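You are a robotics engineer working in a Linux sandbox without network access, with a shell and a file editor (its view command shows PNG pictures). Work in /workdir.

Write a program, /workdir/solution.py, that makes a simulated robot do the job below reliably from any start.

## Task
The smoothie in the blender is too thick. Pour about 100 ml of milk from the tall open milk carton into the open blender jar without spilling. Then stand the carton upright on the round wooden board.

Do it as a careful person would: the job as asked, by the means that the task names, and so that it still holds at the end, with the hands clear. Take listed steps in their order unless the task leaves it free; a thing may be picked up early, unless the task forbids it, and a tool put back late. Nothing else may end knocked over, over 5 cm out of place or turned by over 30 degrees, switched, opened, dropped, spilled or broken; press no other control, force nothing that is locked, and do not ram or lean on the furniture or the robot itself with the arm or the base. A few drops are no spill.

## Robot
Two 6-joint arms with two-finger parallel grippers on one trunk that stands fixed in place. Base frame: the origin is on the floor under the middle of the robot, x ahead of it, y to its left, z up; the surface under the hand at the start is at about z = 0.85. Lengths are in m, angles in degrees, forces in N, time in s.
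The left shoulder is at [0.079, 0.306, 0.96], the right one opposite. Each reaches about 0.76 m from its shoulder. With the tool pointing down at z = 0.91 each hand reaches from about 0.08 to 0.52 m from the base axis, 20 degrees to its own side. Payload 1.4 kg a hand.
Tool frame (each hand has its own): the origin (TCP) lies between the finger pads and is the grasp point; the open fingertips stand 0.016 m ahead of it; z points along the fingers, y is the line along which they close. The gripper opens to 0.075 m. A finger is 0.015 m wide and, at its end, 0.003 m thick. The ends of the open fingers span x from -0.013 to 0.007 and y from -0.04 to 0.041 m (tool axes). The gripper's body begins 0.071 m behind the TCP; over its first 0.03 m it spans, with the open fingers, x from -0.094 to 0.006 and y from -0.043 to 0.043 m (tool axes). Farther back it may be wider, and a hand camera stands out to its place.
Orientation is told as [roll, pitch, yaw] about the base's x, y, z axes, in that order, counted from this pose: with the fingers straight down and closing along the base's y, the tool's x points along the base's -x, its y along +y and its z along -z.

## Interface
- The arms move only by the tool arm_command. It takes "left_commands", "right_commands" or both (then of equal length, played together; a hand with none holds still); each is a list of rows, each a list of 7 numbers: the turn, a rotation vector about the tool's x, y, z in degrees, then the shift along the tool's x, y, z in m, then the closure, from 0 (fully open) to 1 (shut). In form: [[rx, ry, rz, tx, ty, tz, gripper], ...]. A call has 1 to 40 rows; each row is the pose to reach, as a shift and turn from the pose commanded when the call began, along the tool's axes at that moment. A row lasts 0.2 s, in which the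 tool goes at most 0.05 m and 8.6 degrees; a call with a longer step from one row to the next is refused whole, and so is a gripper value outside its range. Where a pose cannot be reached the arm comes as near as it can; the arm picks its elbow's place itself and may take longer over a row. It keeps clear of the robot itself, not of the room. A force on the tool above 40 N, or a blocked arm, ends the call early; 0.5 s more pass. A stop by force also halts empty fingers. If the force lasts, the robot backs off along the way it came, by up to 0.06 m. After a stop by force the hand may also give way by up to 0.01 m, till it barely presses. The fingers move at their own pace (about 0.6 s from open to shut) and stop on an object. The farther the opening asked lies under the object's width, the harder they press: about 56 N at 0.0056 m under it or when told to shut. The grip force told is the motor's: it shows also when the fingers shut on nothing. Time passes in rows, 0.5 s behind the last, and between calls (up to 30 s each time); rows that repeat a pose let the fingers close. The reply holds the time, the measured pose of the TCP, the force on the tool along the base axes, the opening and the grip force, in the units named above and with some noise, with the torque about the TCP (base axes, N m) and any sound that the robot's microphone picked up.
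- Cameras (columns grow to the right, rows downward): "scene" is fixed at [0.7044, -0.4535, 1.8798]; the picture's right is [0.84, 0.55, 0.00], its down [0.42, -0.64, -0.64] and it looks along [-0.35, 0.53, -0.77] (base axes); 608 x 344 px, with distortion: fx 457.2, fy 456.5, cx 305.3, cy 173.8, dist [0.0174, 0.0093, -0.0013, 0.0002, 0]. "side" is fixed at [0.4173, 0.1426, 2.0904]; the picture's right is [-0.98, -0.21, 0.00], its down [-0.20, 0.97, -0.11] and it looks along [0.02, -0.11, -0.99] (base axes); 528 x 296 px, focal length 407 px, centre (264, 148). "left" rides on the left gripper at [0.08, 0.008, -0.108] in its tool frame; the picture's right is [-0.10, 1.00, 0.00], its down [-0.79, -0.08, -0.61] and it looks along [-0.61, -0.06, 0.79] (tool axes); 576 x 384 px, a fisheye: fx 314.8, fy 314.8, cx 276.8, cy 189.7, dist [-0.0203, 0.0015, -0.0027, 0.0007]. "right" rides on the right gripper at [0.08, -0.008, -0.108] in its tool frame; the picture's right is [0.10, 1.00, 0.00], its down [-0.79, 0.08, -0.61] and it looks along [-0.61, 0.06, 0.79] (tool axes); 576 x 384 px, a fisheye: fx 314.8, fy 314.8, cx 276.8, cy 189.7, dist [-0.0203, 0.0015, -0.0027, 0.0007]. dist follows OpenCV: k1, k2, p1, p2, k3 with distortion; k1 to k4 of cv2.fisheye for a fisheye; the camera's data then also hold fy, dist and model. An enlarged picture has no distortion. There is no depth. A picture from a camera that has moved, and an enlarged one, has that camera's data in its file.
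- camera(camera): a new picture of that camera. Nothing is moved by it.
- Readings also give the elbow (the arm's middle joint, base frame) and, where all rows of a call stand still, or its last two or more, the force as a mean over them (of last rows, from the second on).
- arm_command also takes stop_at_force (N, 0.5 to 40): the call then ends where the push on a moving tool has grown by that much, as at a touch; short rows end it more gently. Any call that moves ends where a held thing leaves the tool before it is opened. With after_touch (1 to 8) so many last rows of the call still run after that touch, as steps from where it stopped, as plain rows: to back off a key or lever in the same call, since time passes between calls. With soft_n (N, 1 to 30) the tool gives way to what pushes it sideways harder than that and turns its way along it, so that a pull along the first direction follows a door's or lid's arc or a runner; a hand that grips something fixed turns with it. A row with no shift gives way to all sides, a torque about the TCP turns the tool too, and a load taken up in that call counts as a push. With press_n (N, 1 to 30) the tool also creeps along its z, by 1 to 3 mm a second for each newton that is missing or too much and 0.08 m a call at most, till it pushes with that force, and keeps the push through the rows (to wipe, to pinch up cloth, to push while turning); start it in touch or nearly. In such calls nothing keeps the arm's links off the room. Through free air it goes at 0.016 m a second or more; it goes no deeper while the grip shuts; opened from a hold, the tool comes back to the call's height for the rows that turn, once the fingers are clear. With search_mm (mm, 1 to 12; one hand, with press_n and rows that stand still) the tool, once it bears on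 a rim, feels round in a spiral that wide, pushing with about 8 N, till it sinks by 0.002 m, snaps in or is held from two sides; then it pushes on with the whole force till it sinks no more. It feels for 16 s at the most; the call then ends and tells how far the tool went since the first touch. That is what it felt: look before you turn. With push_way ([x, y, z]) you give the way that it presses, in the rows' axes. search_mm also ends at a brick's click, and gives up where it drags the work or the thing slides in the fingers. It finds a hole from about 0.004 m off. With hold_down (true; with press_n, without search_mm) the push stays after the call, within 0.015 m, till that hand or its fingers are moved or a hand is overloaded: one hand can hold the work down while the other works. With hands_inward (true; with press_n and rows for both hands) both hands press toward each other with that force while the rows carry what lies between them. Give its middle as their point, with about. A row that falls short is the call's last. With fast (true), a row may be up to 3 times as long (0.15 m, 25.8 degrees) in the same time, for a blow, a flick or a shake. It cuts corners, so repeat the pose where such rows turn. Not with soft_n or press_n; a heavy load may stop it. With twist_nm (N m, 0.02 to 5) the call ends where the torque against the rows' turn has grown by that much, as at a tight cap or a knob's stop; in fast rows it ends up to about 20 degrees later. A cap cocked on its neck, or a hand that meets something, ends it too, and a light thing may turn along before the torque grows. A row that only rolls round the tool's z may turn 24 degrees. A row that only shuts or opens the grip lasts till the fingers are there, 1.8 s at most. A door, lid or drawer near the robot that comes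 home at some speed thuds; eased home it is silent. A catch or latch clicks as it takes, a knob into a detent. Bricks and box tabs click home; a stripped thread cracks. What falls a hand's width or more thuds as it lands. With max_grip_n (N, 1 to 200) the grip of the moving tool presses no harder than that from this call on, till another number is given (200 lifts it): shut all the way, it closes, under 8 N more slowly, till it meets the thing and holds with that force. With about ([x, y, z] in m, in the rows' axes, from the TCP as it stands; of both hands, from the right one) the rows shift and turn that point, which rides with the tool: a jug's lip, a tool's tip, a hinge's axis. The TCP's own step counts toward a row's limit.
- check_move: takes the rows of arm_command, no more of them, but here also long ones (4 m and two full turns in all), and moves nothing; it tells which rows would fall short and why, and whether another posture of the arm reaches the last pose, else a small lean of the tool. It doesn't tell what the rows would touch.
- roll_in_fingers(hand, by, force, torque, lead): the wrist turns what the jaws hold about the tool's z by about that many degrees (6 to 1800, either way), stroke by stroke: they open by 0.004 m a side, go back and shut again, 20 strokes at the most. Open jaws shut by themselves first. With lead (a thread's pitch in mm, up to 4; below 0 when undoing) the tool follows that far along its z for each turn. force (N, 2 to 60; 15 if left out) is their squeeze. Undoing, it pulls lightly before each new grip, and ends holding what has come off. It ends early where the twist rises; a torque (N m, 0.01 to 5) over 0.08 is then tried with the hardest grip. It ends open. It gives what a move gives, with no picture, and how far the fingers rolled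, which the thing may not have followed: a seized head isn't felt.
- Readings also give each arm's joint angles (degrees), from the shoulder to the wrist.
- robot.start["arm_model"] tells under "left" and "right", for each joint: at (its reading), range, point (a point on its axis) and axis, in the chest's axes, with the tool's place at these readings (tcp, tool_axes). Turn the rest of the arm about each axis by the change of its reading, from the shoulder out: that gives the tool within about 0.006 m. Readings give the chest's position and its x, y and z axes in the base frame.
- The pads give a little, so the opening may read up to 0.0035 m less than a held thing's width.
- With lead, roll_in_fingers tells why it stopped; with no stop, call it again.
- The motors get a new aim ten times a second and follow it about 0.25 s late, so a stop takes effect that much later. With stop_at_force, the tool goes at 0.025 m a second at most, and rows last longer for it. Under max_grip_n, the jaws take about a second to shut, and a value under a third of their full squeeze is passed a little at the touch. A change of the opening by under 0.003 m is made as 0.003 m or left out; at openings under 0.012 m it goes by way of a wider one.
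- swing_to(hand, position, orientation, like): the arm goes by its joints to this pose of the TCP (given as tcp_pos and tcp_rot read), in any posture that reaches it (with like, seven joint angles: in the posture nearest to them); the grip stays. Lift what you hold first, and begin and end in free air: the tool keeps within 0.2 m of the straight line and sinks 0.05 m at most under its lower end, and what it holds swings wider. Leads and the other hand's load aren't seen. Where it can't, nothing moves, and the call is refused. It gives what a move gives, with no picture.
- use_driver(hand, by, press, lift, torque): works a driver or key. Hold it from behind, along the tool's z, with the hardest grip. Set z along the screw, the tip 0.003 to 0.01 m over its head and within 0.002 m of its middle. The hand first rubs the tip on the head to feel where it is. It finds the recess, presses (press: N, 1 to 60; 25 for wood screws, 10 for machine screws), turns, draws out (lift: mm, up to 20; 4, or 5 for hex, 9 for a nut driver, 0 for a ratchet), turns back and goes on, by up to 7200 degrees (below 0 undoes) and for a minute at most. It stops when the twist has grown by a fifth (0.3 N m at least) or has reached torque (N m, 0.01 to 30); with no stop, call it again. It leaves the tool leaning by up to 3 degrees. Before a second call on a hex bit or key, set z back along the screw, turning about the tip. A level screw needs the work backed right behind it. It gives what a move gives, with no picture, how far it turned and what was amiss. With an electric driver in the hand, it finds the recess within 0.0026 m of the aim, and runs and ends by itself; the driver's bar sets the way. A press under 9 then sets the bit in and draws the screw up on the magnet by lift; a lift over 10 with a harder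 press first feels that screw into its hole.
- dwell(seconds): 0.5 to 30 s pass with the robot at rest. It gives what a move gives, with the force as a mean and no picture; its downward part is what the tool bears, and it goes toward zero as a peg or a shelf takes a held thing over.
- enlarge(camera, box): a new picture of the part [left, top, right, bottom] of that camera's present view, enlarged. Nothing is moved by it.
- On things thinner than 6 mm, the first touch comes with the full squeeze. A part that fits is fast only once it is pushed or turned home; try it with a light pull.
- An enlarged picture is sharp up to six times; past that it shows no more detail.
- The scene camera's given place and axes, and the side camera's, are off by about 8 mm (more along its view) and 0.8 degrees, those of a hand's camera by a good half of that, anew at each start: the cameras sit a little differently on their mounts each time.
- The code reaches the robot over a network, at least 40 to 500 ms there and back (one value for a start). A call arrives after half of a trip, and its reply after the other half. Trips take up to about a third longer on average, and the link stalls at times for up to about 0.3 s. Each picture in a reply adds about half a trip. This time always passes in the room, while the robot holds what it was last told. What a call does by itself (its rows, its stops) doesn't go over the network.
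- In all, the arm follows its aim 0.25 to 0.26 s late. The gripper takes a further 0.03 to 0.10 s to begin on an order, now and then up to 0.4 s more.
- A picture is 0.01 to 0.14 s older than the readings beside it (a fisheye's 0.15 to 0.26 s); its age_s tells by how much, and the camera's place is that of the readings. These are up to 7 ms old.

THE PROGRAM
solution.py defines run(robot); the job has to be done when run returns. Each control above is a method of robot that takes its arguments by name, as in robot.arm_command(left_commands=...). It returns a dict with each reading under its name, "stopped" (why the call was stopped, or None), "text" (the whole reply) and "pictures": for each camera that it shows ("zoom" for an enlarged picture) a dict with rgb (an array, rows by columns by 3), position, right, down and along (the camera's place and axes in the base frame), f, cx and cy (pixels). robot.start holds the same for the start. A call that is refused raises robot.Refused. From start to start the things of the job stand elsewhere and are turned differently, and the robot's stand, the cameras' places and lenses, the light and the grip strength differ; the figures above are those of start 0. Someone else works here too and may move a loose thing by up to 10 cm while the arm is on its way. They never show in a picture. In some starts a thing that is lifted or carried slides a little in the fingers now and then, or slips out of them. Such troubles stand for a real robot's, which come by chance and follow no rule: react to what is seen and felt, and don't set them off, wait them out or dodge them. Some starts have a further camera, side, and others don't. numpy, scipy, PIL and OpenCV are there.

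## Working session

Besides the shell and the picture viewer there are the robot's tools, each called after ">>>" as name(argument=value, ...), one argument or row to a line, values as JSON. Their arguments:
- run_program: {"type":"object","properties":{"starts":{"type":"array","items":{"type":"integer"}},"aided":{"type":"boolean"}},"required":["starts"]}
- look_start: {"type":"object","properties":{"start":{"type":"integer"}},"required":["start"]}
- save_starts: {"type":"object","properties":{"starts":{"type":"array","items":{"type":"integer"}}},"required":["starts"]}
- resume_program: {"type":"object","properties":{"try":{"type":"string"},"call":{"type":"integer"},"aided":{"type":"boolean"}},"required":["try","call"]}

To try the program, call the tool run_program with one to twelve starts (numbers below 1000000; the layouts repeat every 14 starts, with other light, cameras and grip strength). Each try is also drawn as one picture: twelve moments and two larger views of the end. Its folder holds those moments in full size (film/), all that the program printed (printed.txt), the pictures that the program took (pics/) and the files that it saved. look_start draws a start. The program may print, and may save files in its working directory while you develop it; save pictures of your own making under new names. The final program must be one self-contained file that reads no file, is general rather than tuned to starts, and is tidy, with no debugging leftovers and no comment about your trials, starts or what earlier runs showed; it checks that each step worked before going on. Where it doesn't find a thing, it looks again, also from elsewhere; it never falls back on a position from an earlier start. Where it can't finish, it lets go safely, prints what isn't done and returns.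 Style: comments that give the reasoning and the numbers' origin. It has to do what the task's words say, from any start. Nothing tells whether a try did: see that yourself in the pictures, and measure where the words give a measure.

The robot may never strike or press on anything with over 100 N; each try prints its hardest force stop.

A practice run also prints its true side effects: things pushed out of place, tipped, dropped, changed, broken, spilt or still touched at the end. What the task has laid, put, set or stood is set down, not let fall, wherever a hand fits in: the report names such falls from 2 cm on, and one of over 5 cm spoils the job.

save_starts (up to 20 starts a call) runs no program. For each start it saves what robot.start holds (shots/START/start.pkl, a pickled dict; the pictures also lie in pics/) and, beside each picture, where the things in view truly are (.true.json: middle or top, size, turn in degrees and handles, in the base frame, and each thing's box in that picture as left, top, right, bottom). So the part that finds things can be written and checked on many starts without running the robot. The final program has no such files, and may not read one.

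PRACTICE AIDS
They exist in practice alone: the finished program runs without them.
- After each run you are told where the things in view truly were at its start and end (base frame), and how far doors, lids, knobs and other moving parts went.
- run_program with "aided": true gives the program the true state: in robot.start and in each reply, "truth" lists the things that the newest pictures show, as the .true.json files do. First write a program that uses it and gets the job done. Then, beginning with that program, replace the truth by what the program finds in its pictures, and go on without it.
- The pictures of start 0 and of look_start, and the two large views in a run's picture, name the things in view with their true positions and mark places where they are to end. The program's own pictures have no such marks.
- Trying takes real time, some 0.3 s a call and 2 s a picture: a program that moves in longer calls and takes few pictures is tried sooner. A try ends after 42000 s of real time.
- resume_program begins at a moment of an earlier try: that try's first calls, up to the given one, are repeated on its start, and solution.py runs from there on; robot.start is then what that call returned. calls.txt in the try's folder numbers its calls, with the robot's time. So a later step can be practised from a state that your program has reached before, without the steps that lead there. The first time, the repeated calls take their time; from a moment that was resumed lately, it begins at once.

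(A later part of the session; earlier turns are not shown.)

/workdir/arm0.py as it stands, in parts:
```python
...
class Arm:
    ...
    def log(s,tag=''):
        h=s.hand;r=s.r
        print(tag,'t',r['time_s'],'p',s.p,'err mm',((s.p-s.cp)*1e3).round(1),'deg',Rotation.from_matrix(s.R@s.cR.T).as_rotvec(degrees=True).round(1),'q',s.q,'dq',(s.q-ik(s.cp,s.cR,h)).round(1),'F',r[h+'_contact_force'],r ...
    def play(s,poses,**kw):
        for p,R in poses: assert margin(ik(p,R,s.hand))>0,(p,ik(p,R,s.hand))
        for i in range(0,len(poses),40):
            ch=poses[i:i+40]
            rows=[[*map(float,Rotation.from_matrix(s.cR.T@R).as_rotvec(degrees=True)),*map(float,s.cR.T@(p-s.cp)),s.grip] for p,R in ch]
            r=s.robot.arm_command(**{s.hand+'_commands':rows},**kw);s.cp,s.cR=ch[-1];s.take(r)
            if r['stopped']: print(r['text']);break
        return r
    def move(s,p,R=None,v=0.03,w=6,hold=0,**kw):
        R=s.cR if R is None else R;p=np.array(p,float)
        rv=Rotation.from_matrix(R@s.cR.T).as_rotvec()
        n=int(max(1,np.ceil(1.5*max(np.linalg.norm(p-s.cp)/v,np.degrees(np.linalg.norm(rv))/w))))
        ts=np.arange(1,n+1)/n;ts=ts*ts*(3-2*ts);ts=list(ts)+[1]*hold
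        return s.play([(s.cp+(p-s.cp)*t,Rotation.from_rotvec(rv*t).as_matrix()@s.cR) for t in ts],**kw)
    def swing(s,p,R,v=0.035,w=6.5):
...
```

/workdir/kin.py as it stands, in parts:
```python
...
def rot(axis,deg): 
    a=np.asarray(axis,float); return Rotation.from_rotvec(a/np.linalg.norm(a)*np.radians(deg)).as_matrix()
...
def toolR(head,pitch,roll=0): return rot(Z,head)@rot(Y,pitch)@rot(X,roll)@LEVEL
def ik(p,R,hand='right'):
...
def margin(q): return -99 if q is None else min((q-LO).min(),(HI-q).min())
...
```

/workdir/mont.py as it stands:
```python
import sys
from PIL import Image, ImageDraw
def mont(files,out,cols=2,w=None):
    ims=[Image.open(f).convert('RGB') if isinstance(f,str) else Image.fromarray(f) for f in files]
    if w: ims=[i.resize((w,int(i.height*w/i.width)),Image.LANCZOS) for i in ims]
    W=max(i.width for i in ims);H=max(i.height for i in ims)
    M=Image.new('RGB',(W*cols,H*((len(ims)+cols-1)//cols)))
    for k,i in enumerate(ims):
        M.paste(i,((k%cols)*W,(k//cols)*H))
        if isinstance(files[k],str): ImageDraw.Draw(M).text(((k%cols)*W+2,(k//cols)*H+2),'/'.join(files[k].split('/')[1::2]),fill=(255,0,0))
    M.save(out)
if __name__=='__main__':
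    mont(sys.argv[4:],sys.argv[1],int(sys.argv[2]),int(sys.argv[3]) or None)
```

>>> run_program(
  starts=[0,2,5,8],
  aided=true,
)

```text
start 0: the program crashed; ended at 18 s after 13 calls; force stops 0; side effects: none; picture: runs/004_start0/film.png
truly, at the start (base frame, m): milk carton middle [0.37, -0.18, 0.966], turned 84.0 degrees; blender jar middle [0.637, 0.07, 1.068], turned -90.0 degrees; round wooden board middle [0.376, 0.189, 0.865], turned -84.0 degrees; tall glass middle [0.59, 0.48, 0.918], turned -90.0 degrees; plastic milk jug middle [0.611, 0.355, 0.925], turned 120.0 degrees; blender cord middle [0.648, -0.482, 0.863]; spoon middle [0.62, 0.58, 0.859], turned 4.0 degrees; tall glass middle [0.71, 0.45, 0.918], turned -90.0 degrees; blender speed dial middle [0.567, 0.021, 0.89], turned to 0.0 degrees (shut 0.0, open 100.0); tall glass middle [0.78, 0.355, 0.918], turned -90.0 degrees; microwave door middle [0.801, -0.331, 0.984], turned to 0.0 degrees (shut 0.0, open 100.0); kitchen scale tare button middle [0.577, 0.781, 0.869], slid to -0.0 (shut 0.0, open 0.002); blender base middle [0.638, 0.069, 0.919], turned -90.0 degrees
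truly, at the end (base frame, m): milk carton middle [0.37, -0.18, 0.966], turned 84.0 degrees; blender jar middle [0.637, 0.07, 1.068], turned -90.0 degrees; round wooden board middle [0.376, 0.189, 0.865], turned -84.0 degrees; plastic milk jug middle [0.611, 0.355, 0.925], turned 120.0 degrees; tall glass middle [0.59, 0.48, 0.918], turned -90.0 degrees; blender base middle [0.638, 0.069, 0.919], turned -90.0 degrees; tall glass middle [0.71, 0.45, 0.918], turned -90.0 degrees; tall glass middle [0.78, 0.355, 0.918], turned -90.0 degrees; blender speed dial middle [0.567, 0.021, 0.89], turned to 0.0 degrees (shut 0.0, open 100.0); spoon middle [0.62, 0.58, 0.859], turned 4.0 degrees
truly, parts that move: blender speed dial turns from 0 (shut) to 100 (open) degrees: 0 at the start, 0 to 0 on the way, 0 at the end; microwave door turns from 0 (shut) to 100 (open) degrees: 0 at the start, 0 to 0 on the way, 0 at the end; kitchen scale tare button slides from 0 (shut) to 2 (open) mm: -0 at the start, -0 to -0 on the way, -0 at the end; top drawer slides from 0 (shut) to 475 (open) mm: 0 at the start, 0 to 0 on the way, 0 at the end; second drawer slides from 0 (shut) to 475 (open) mm: 0 at the start, 0 to 0 on the way, 0 at the end
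up t 4.7 p [ 0.301  -0.298   1.1698] err mm [ 1.   0.7 -0.2] deg [-0.1  0.1  0.1] q [  0.6 -13.5  73.2  85.4  90.2   0.1] dq [ 0.3  0.3 -0.2 -0.   0.2  0.1] F [2.3, -1.6, 3.9] [0.03, -0.01, 0.09] w 0.0749 0.1 None []
survey t 6.1 p [ 0.2928 -0.2386  1.1701] err mm [ 1.  -0.7  0.1] deg [0.1 0.1 0.1] q [ 14.5 -13.5  73.1  85.5  89.5  -0.4] dq [-0.5  0.3 -0.3  0.1 -0.5 -0.4] F [-0.7, -1.6, -2.8] [0.01, -0.01, 0.06] w 0.0749 0.0 None []
up t 10.8 p [0.2913 0.3693 1.1672] err mm [ 1.2  1.1 -2.8] deg [ 0.1  0.5 -0.2] q [-16.5 -13.5  73.8  85.2  90.1  -0.3] dq [-0.   0.3  0.4 -0.2  0.1 -0.3] F [-0.1, 0.5, -2.2] [0.04, -0.02, -0.02] w 0.0749 0.0 None []
survey t 13.5 p [0.277  0.1993 1.1688] err mm [-0.5  0.7 -1.2] deg [ 0.1  0.3 -0.1] q [ 24.8 -13.7  73.5  85.6  89.8  -0.2] dq [-0.2  0.1  0.1  0.2 -0.2 -0.2] F [-0.5, 3.1, -4.9] [-0.05, -0.02, -0.12] w 0.0749 0.1 None []
obs t 17.2 p [0.5088 0.2861 1.1212] err mm [-3.2 -0.4  1.2] deg [0.2 0.3 0. ] q [-14.1  25.1  54.5  72.4  31.3 -58. ] dq [ 0.  -0.5  0.2  0.6  0.3 -0.1] F [-6.5, -3.8, -4.7] [0.02, 0.06, 0.08] w 0.0749 0.2 None []
Traceback (most recent call last):
  File "solution.py", line 93, in run
    a.swing(P-0.13*u+[0,0,0.2],toolR(head,45));a.log('over');snap('over',a)
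    ~~~~~~~^^^^^^^^^^^^^^^^^^^^^^^^^^^^^^^^^^^
  File "solution.py", line 61, in swing
    assert margin(q1)>0,(p,q1)
           ^^^^^^^^^^^^
AssertionError: (array([ 0.2407, -0.1664,  1.16  ]), array([ 56.4364, -16.0618,  79.7922,  91.4381, 128.818 ,  53.5656]))

start 2: the program ran to its end; ended at 35 s after 36 calls; force stops 0; side effects: none; picture: runs/004_start2/film.png
truly, at the start (base frame, m): milk carton middle [0.483, -0.265, 0.966], turned 37.0 degrees; blender jar middle [0.637, -0.03, 1.068], turned -90.0 degrees; round wooden board middle [0.41, 0.15, 0.865], turned -90.0 degrees; tall glass middle [0.59, 0.38, 0.918], turned -90.0 degrees; plastic milk jug middle [0.611, 0.255, 0.925], turned 120.0 degrees; blender cord middle [0.648, -0.582, 0.863]; top drawer middle [0.508, 0.55, 0.728], slid to 0.0 (shut 0.0, open 0.475); blender speed dial middle [0.567, -0.079, 0.89], turned to 0.0 degrees (shut 0.0, open 100.0); spoon middle [0.62, 0.48, 0.859], turned 4.0 degrees; tall glass middle [0.71, 0.35, 0.918], turned -90.0 degrees; right cupboard door middle [0.309, -0.349, 0.481], turned to 0.0 degrees (shut 0.0, open 108.0); second drawer middle [0.508, 0.55, 0.596], slid to 0.0 (shut 0.0, open 0.475); microwave door middle [0.801, -0.431, 0.984], turned to 0.0 degrees (shut 0.0, open 100.0)
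truly, at the end (base frame, m): milk carton middle [0.483, -0.265, 0.966], turned 37.0 degrees; blender jar middle [0.637, -0.03, 1.068], turned -90.0 degrees; round wooden board middle [0.41, 0.15, 0.865], turned -90.0 degrees; plastic milk jug middle [0.611, 0.255, 0.925], turned 120.0 degrees; blender speed dial middle [0.567, -0.079, 0.89], turned to 0.0 degrees (shut 0.0, open 100.0); tall glass middle [0.59, 0.38, 0.918], turned -90.0 degrees; blender base middle [0.638, -0.031, 0.919], turned -90.0 degrees; tall glass middle [0.71, 0.35, 0.918], turned -90.0 degrees; tall glass middle [0.78, 0.255, 0.918], turned -90.0 degrees; blender cord middle [0.648, -0.582, 0.863]; microwave door middle [0.801, -0.431, 0.984], turned to 0.0 degrees (shut 0.0, open 100.0); spoon middle [0.62, 0.48, 0.859], turned 4.0 degrees
truly, parts that move: top drawer slides from 0 (shut) to 475 (open) mm: 0 at the start, 0 to 0 on the way, 0 at the end; blender speed dial turns from 0 (shut) to 100 (open) degrees: 0 at the start, 0 to 0 on the way, 0 at the end; right cupboard door turns from 0 (shut) to 108 (open) degrees: 0 at the start, 0 to 0 on the way, 0 at the end; second drawer slides from 0 (shut) to 475 (open) mm: 0 at the start, 0 to 0 on the way, 0 at the end; microwave door turns from 0 (shut) to 100 (open) degrees: 0 at the start, 0 to 0 on the way, 0 at the end
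.3  32.3 -19.9] dq [ 0.2 -0.4  0.5  0.4  0.4  0.1] F [-2.6, 1.1, 0.0] [0.04, 0.0, -0.02] w 0.075 0.1 None []
side -3.0 -0.8 t 32.8 p [ 0.4231 -0.3112  0.9692] err mm [-1.8  1.3 -0.8] deg [ 0.   0.4 -0.3] q [-23.2  -7.1 145.9 -25.3  32.3 -19.9] dq [ 0.2 -0.6  0.4  0.3  0.6  0.2] F [-2.6, 1.4, 0.0] [0.01, -0.01, -0.02] w 0.075 0.0 None []
side -4.5 -2.7 t 33.6 p [ 0.4239 -0.3129  0.9689] err mm [-1.9  0.8 -1.1] deg [ 0.   0.4 -0.3] q [-23.4  -6.7 145.6 -25.2  32.1 -20.1] dq [ 0.2 -0.5  0.4  0.4  0.5  0.1] F [-0.5, 2.2, 0.3] [0.02, 0.05, -0.11] w 0.075 0.0 None []
side -6.0 -4.2 t 34.4 p [ 0.4251 -0.3139  0.9685] err mm [-1.6  1.  -1.5] deg [ 0.   0.4 -0.3] q [-23.5  -6.4 145.4 -25.2  32.  -20.2] dq [ 0.3 -0.5  0.5  0.3  0.6  0.2] F [-2.8, 1.1, -0.6] [0.01, -0.04, -0.04] w 0.075 0.1 None []

start 5: the program ran to its end; ended at 31 s after 36 calls; force stops 0; side effects: none; picture: runs/004_start5/film.png
truly, at the start (base frame, m): milk carton middle [0.481, -0.135, 0.966], turned -130.0 degrees; blender jar middle [0.637, -0.03, 1.068], turned -90.0 degrees; round wooden board middle [0.41, 0.15, 0.865], turned -90.0 degrees; blender speed dial middle [0.567, -0.079, 0.89], turned to 0.0 degrees (shut 0.0, open 100.0); tall glass middle [0.59, 0.38, 0.918], turned -90.0 degrees; plastic milk jug middle [0.611, 0.255, 0.925], turned 120.0 degrees; top drawer middle [0.508, 0.55, 0.728], slid to 0.0 (shut 0.0, open 0.475); blender base middle [0.638, -0.031, 0.919], turned -90.0 degrees; blender cord middle [0.648, -0.582, 0.863]; spoon middle [0.62, 0.48, 0.859], turned 4.0 degrees; tall glass middle [0.71, 0.35, 0.918], turned -90.0 degrees; right cupboard door middle [0.309, -0.349, 0.481], turned to 0.0 degrees (shut 0.0, open 108.0); second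 drawer middle [0.508, 0.55, 0.596], slid to 0.0 (shut 0.0, open 0.475); microwave door middle [0.801, -0.431, 0.984], turned to 0.0 degrees (shut 0.0, open 100.0)
truly, at the end (base frame, m): milk carton middle [0.481, -0.135, 0.966], turned -130.0 degrees; blender jar middle [0.637, -0.03, 1.068], turned -90.0 degrees; round wooden board middle [0.41, 0.15, 0.865], turned -90.0 degrees; blender speed dial middle [0.567, -0.079, 0.89], turned to 0.0 degrees (shut 0.0, open 100.0); plastic milk jug middle [0.611, 0.255, 0.925], turned 120.0 degrees; blender base middle [0.638, -0.031, 0.919], turned -90.0 degrees; tall glass middle [0.59, 0.38, 0.918], turned -90.0 degrees; tall glass middle [0.71, 0.35, 0.918], turned -90.0 degrees; tall glass middle [0.78, 0.255, 0.918], turned -90.0 degrees; spoon middle [0.62, 0.48, 0.859], turned 4.0 degrees; lid middle [0.82, -0.07, 0.855], turned -90.0 degrees; microwave door middle [0.801, -0.431, 0.984], turned to 0.0 degrees (shut 0.0, open 100.0)
truly, parts that move: blender speed dial turns from 0 (shut) to 100 (open) degrees: 0 at the start, 0 to 0 on the way, 0 at the end; top drawer slides from 0 (shut) to 475 (open) mm: 0 at the start, 0 to 0 on the way, 0 at the end; right cupboard door turns from 0 (shut) to 108 (open) degrees: 0 at the start, 0 to 0 on the way, 0 at the end; second drawer slides from 0 (shut) to 475 (open) mm: 0 at the start, 0 to 0 on the way, 0 at the end; microwave door turns from 0 (shut) to 100 (open) degrees: 0 at the start, 0 to 0 on the way, 0 at the end
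4 -14.9] dq [ 0.  -0.3  0.7 -0.3  0.1  0.2] F [-4.8, 0.5, -0.1] [-0.01, 0.04, -0.05] w 0.075 0.0 None []
side -3.0 -1.1 t 29.8 p [ 0.4329 -0.1941  0.9686] err mm [-2.2  0.3 -1.4] deg [ 0.   0.2 -0.1] q [ -2.4  -3.5 144.6 -31.8  39.4 -14.9] dq [ 0.1 -0.3  0.7 -0.4  0.3  0.3] F [-3.3, 0.9, -0.2] [-0.03, -0.01, -0.04] w 0.075 0.1 None []
side -4.5 -2.9 t 30.6 p [ 0.4347 -0.1947  0.97  ] err mm [-1.5  0.6  0. ] deg [ 0.1 -0.  -0.2] q [ -2.5  -3.4 144.2 -31.8  39.3 -14.9] dq [ 0.2 -0.4  0.5 -0.4  0.4  0.4] F [-3.7, 1.1, -0.7] [-0.03, -0.03, -0.04] w 0.075 0.1 None []
side -6.0 -4.4 t 31.3 p [ 0.4359 -0.1956  0.9702] err mm [-1.5  0.7  0.2] deg [ 0.1 -0.  -0.2] q [ -2.7  -3.1 143.9 -31.7  39.1 -14.9] dq [ 0.2 -0.4  0.5 -0.4  0.3  0.5] F [-2.9, 1.0, 0.0] [0.01, -0.06, -0.05] w 0.075 0.0 None []

start 8: the program crashed; ended at 0 s after 1 calls; force stops 0; side effects: none; picture: runs/004_start8/film.png
truly, at the start (base frame, m): milk carton middle [0.424, -0.218, 0.966], turned -112.0 degrees; blender jar middle [0.687, -0.08, 1.068], turned -90.0 degrees; round wooden board middle [0.432, 0.184, 0.865], turned 178.0 degrees; blender speed dial middle [0.617, -0.129, 0.89], turned to 0.0 degrees (shut 0.0, open 100.0); blender base middle [0.688, -0.081, 0.919], turned -90.0 degrees; tall glass middle [0.64, 0.33, 0.918], turned -90.0 degrees; top drawer middle [0.558, 0.5, 0.728], slid to 0.0 (shut 0.0, open 0.475); plastic milk jug middle [0.661, 0.205, 0.925], turned 120.0 degrees; blender cord middle [0.698, -0.632, 0.863]; microwave door middle [0.851, -0.481, 0.984], turned to 0.0 degrees (shut 0.0, open 100.0); lid middle [0.87, -0.12, 0.855], turned -90.0 degrees; spoon middle [0.67, 0.43, 0.859], turned 4.0 degrees; second drawer middle [0.558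, 0.5, 0.596], slid to 0.0 (shut 0.0, open 0.475); right cupboard door middle [0.359, -0.399, 0.481], turned to 0.0 degrees (shut 0.0, open 108.0)
truly, at the end (base frame, m): milk carton middle [0.424, -0.218, 0.966], turned -112.0 degrees; blender jar middle [0.687, -0.08, 1.068], turned -90.0 degrees; round wooden board middle [0.432, 0.184, 0.865], turned 178.0 degrees; blender speed dial middle [0.617, -0.129, 0.89], turned to 0.0 degrees (shut 0.0, open 100.0); blender base middle [0.688, -0.081, 0.919], turned -90.0 degrees; tall glass middle [0.64, 0.33, 0.918], turned -90.0 degrees; top drawer middle [0.558, 0.5, 0.728], slid to 0.0 (shut 0.0, open 0.475); plastic milk jug middle [0.661, 0.205, 0.925], turned 120.0 degrees; blender cord middle [0.698, -0.632, 0.863]; microwave door middle [0.851, -0.481, 0.984], turned to 0.0 degrees (shut 0.0, open 100.0); lid middle [0.87, -0.12, 0.855], turned -90.0 degrees; spoon middle [0.67, 0.43, 0.859], turned 4.0 degrees; second drawer middle [0.558, 0.5, 0.596], slid to 0.0 (shut 0.0, open 0.475); right cupboard door middle [0.359, -0.399, 0.481], turned to 0.0 degrees (shut 0.0, open 108.0)
truly, parts that move: blender speed dial turns from 0 (shut) to 100 (open) degrees: 0 at the start, 0 to 0 on the way, 0 at the end; top drawer slides from 0 (shut) to 475 (open) mm: 0 at the start, 0 to 0 on the way, 0 at the end; microwave door turns from 0 (shut) to 100 (open) degrees: 0 at the start, 0 to 0 on the way, 0 at the end; second drawer slides from 0 (shut) to 475 (open) mm: 0 at the start, 0 to 0 on the way, 0 at the end; right cupboard door turns from 0 (shut) to 108 (open) degrees: 0 at the start, 0 to 0 on the way, 0 at the end
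Traceback (most recent call last):
  File "solution.py", line 80, in run
    if arm.p[2]<0.99: arm.move([*arm.p[:2],0.995])
                      ~~~~~~~~^^^^^^^^^^^^^^^^^^^^
  File "solution.py", line 58, in move
    return s.play([(s.cp+(p-s.cp)*t,Rotation.from_rotvec(rv*t).as_matrix()@s.cR) for t in ts],**kw)
           ~~~~~~^^^^^^^^^^^^^^^^^^^^^^^^^^^^^^^^^^^^^^^^^^^^^^^^^^^^^^^^^^^^^^^^^^^^^^^^^^^^^^^^^^
  File "solution.py", line 46, in play
    for p,R in poses: assert margin(ik(p,R,s.hand))>0,(p,ik(p,R,s.hand))
                             ^^^^^^^^^^^^^^^^^^^^^^^^
AssertionError: (array([ 0.4991, -0.3049,  0.9376]), array([-0.4548, 54.4928, 34.2141, 90.1907, 90.3932, -0.3548]))
```

```bash
cd /workdir && python3 -c "
import pickle,cv2
from mont import mont
r=pickle.load(open('runs/004_start2/rec.pkl','rb'))
print([(x['tag'],x['pic']['rgb'].shape) for x in r])
def f(im):
    k=min(480/im.shape[1],400/im.shape[0]);return cv2.resize(im,None,fx=k,fy=k,interpolation=cv2.INTER_AREA)
mont([f(x['pic']['rgb']) for x in r if x['tag'] not in('08z2','low','mid','scene')],'pics/a.png',3)
"
```

```text
[('fing', (576, 576, 3)), ('survey', (384, 576, 3)), ('survey', (384, 576, 3)), ('scene', (344, 608, 3)), ('obs', (384, 576, 3)), ('obsz', (576, 576, 3)), ('over', (384, 576, 3)), ('mid', (384, 576, 3)), ('midz', (576, 576, 3)), ('low', (384, 576, 3)), ('lowz', (576, 576, 3)), ('08z', (576, 576, 3)), ('08z2', (576, 576, 3))]
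```

View /workdir/pics/a.png

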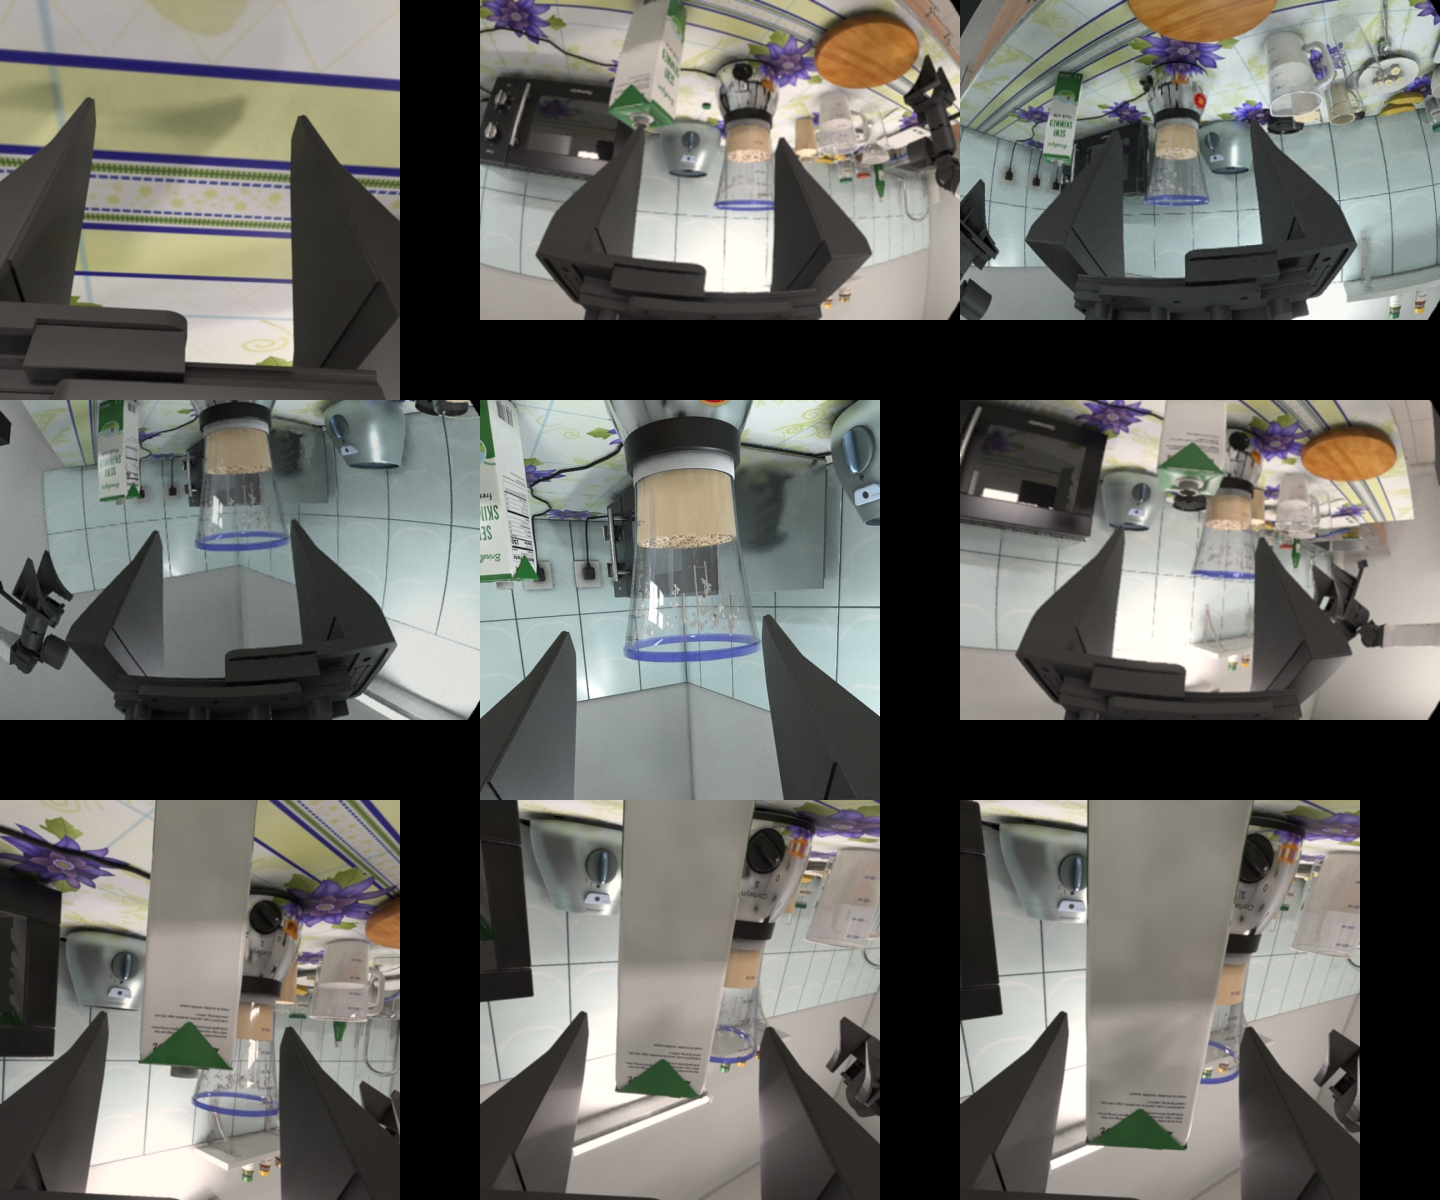

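```bash
cd /workdir && cat > cam.py <<'E'
import numpy as np, cv2
from scipy.ndimage import map_coordinates
class View:
    def __init__(s,p):
        s.rgb=p['rgb'];s.pos=np.array(p['position'],float)
        A=np.array([p['right'],p['down'],p['along']],float);u,_,v=np.linalg.svd(A);s.A=u@v
        s.f=np.array([p['f'],p.get('fy',p['f'])]);s.c=np.array([p['cx'],p['cy']]);s.model=p.get('model');s.k=p.get('dist')
    def px(s,P):
        d=(np.asarray(P)-s.pos)@s.A.T
        if s.model=='fisheye':
            r=np.hypot(d[...,0],d[...,1])+1e-12;t=np.arctan2(r,d[...,2])
            xy=d[...,:2]*(t*np.polyval([*s.k[::-1],1],t*t)/r)[...,None]
        else:
            xy=d[...,:2]/np.maximum(d[...,2:],1e-3)
            if s.model=='radial':
                k1,k2,p1,p2,k3=s.k;x,y=xy[...,0],xy[...,1];r=x*x+y*y;g=1+r*(k1+r*(k2+r*k3))
                xy=np.stack([x*g+2*p1*x*y+p2*(r+2*x*x),y*g+p1*(r+2*y*y)+2*p2*x*y],-1)
        return xy*s.f+s.c
    def ray(s,uv):
        uv=np.asarray(uv,float);K=np.array([[s.f[0],0,s.c[0]],[0,s.f[1],s.c[1]],[0,0,1]])
        if s.model=='fisheye':xy=cv2.fisheye.undistortPoints(uv.reshape(-1,1,2),K,np.array(s.k))
        else: xy=cv2.undistortPoints(uv.reshape(-1,1,2),K,None if s.k is None else np.array(s.k))
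        d=np.c_[xy[:,0],np.ones(len(xy))]@s.A
        return (d/np.linalg.norm(d,axis=1)[:,None]).reshape(uv.shape[:-1]+(3,))
E
cat > t3.py <<'E'
import pickle;from cam import *;from kin import *
from mont import mont
np.set_printoptions(precision=4,suppress=True,linewidth=160)
ims=[]
for s in range(20):
    d=pickle.load(open(f'shots/{s}/start.pkl','rb'));h='right'
    v=View(d['pictures'][h]);R=Rotation.from_euler('xyz',d[h+'_tcp_rot'],degrees=True).as_matrix()@np.diag([-1,1,-1])
    if s<4:print(R.T@(v.pos-d[h+'_tcp_pos']),(v.A@R)[2],v.f,v.c)
    ims.append(cv2.resize(np.hstack([v.rgb[135:185,175:215],v.rgb[145:195,340:380]]),None,fx=3,fy=3,interpolation=cv2.INTER_NEAREST))
    ims[-1][::30]=255;ims[-1][:,::30]=255
mont(ims,'pics/a.png',5)
r=pickle.load(open('runs/004_start2/rec.pkl','rb'))
for x in r:
    if x['tag'] in('fing','lowz','low'):
        v=View(x['pic']);print(x['tag'],x['R'].T@(v.pos-x['p']),v.A@x['R'],v.f,v.c)
E
python3 t3.py
```

```text
[ 0.08   -0.0081 -0.1076] [-0.6083  0.0585  0.7915] [314.8 314.8] [276.8 189.7]
[ 0.0796 -0.008  -0.1075] [-0.6102  0.0598  0.79  ] [314.8 314.8] [276.8 189.7]
[ 0.0802 -0.0079 -0.1076] [-0.6077  0.061   0.7918] [314.8 314.8] [276.8 189.7]
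[ 0.0792 -0.0081 -0.1073] [-0.6092  0.0594  0.7908] [314.8 314.8] [276.8 189.7]
fing [ 0.0802 -0.0078 -0.1076] [[ 0.0988  0.9951 -0.0011]
 [-0.788   0.0776 -0.6107]
 [-0.6076  0.0612  0.7918]] [553.6 553.6] [280.  210.5]
low [ 0.0804 -0.0075 -0.108 ] [[ 0.0966  0.9953 -0.0009]
 [-0.7875  0.0759 -0.6117]
 [-0.6087  0.0598  0.7911]] [314.8 314.8] [276.8 189.7]
lowz [ 0.0804 -0.0075 -0.108 ] [[ 0.0966  0.9953 -0.0009]
 [-0.7875  0.0758 -0.6116]
 [-0.6087  0.0598  0.7912]] [485. 485.] [280.7 365.6]
```

View /workdir/pics/a.png

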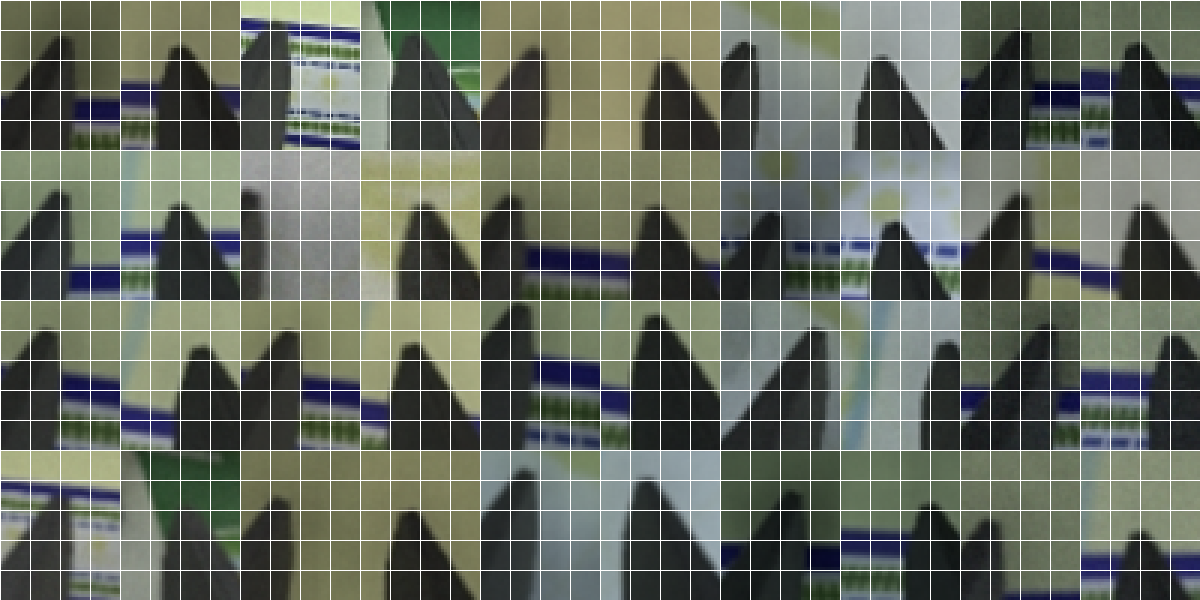

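```bash
cd /workdir && cat kin.py arm0.py cam.py > solution.py; cat >> solution.py <<'E'
import pickle
def run(robot):
    T={t['name']:t for t in robot.start['truth']}
    a=Arm(robot,'right');b=Arm(robot,'left')
    rec=[]
    def snap(tag,arm,box=None):
        cam=arm if isinstance(arm,str) else arm.hand
        r=robot.camera(camera=cam) if box is None else robot.enlarge(camera=cam,box=box)
        T.update({t['name']:t for t in r['truth']})
        arm=a if isinstance(arm,str) else arm
        rec.append(dict(tag=tag,cam=cam,p=arm.p,R=arm.R,q=arm.q,pic=r['pictures'][cam if box is None else 'zoom'],T=dict(T)))
    v=View(robot.start['pictures']['scene'])
    c=T['milk carton'];P=np.array(c['centre'])
    for arm in(a,b):
        s=1 if arm is a else -1
        hd=s*arm.q[0];u=rot(Z,hd)@X
        p0=arm.p.copy();p1=np.array([*p0[:2],1.13])
        if arm is a:p1[1]=min(p1[1],P[1]-0.15)
        poses=[]
        for t in np.linspace(0,1,14)[1:]:
            p=p0+(p1-p0)*[t,min(1,2*t),t];h=np.degrees(np.arctan2(p[1]+.3*s,p[0]-.06))*min(1,2*t)
            for pitch in np.arange(90,20,-.5):
                if margin(ik(p,toolR(h,pitch),arm.hand))>1.5:break
            poses.append((p,toolR(h,pitch)))
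        out=[];prev=(arm.cp,arm.cR)
        for p,R in poses:
            rv=Rotation.from_matrix(R@prev[1].T).as_rotvec();n=int(np.degrees(np.linalg.norm(rv))/7)+1
            out+=[(prev[0]+(p-prev[0])*k/n,Rotation.from_rotvec(rv*k/n).as_matrix()@prev[1]) for k in range(1,n+1)];prev=(p,R)
        arm.play(out)
        hd=s*(10 if arm is a else 25);u=rot(Z,hd)@X
        arm.swing(np.array([0.06,-0.3*s,1.15])+0.18*u,toolR(hd,55));arm.log('survey');snap('survey',arm)
    for n,h in(('milk carton',.15),('blender jar',.15)):
        C=np.array(T[n]['centre']);uv=v.px(C);r=h*v.f[0]/np.linalg.norm(C-v.pos)
        snap('sz '+n,'scene',[int(max(0,uv[0]-r)),int(max(0,uv[1]-r)),int(min(608,uv[0]+r)),int(min(344,uv[1]+r))])
    J=np.array(T['blender jar']['centre']);d=rot(Z,120)@X
    b.swing([*(J+0.25*d)[:2],1.10],toolR(-60,33));b.log('obs');snap('obs',b)
    def frame():
        c=T['milk carton'];P=np.array(c['centre']);P[2]=0.96
        rad=np.degrees(np.arctan2(P[1]+.3,P[0]-.06))
        head=rad+(c['yaw']-rad+45)%90-45
        return P,head,rot(Z,head)@X
    P,head,u=frame()
    a.swing(P-0.17*u+[0,0,0.06],toolR(head,42));a.log('mid');snap('mid',a)
    P,head,u=frame()
    R=toolR(head,12)
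    a.move(P-0.11*u+[0,0,0.01],R);a.log('low');snap('lowz',a,[150,0,410,310])
    P,head,u=frame()
    a.move(P-0.075*u+[0,0,0.01],R);a.log('08');snap('08z',a,[150,0,410,310]);snap('08',a)
    pickle.dump(rec,open('rec.pkl','wb'))
    print('\n'*2000)
E
```

```text
(no output)
```

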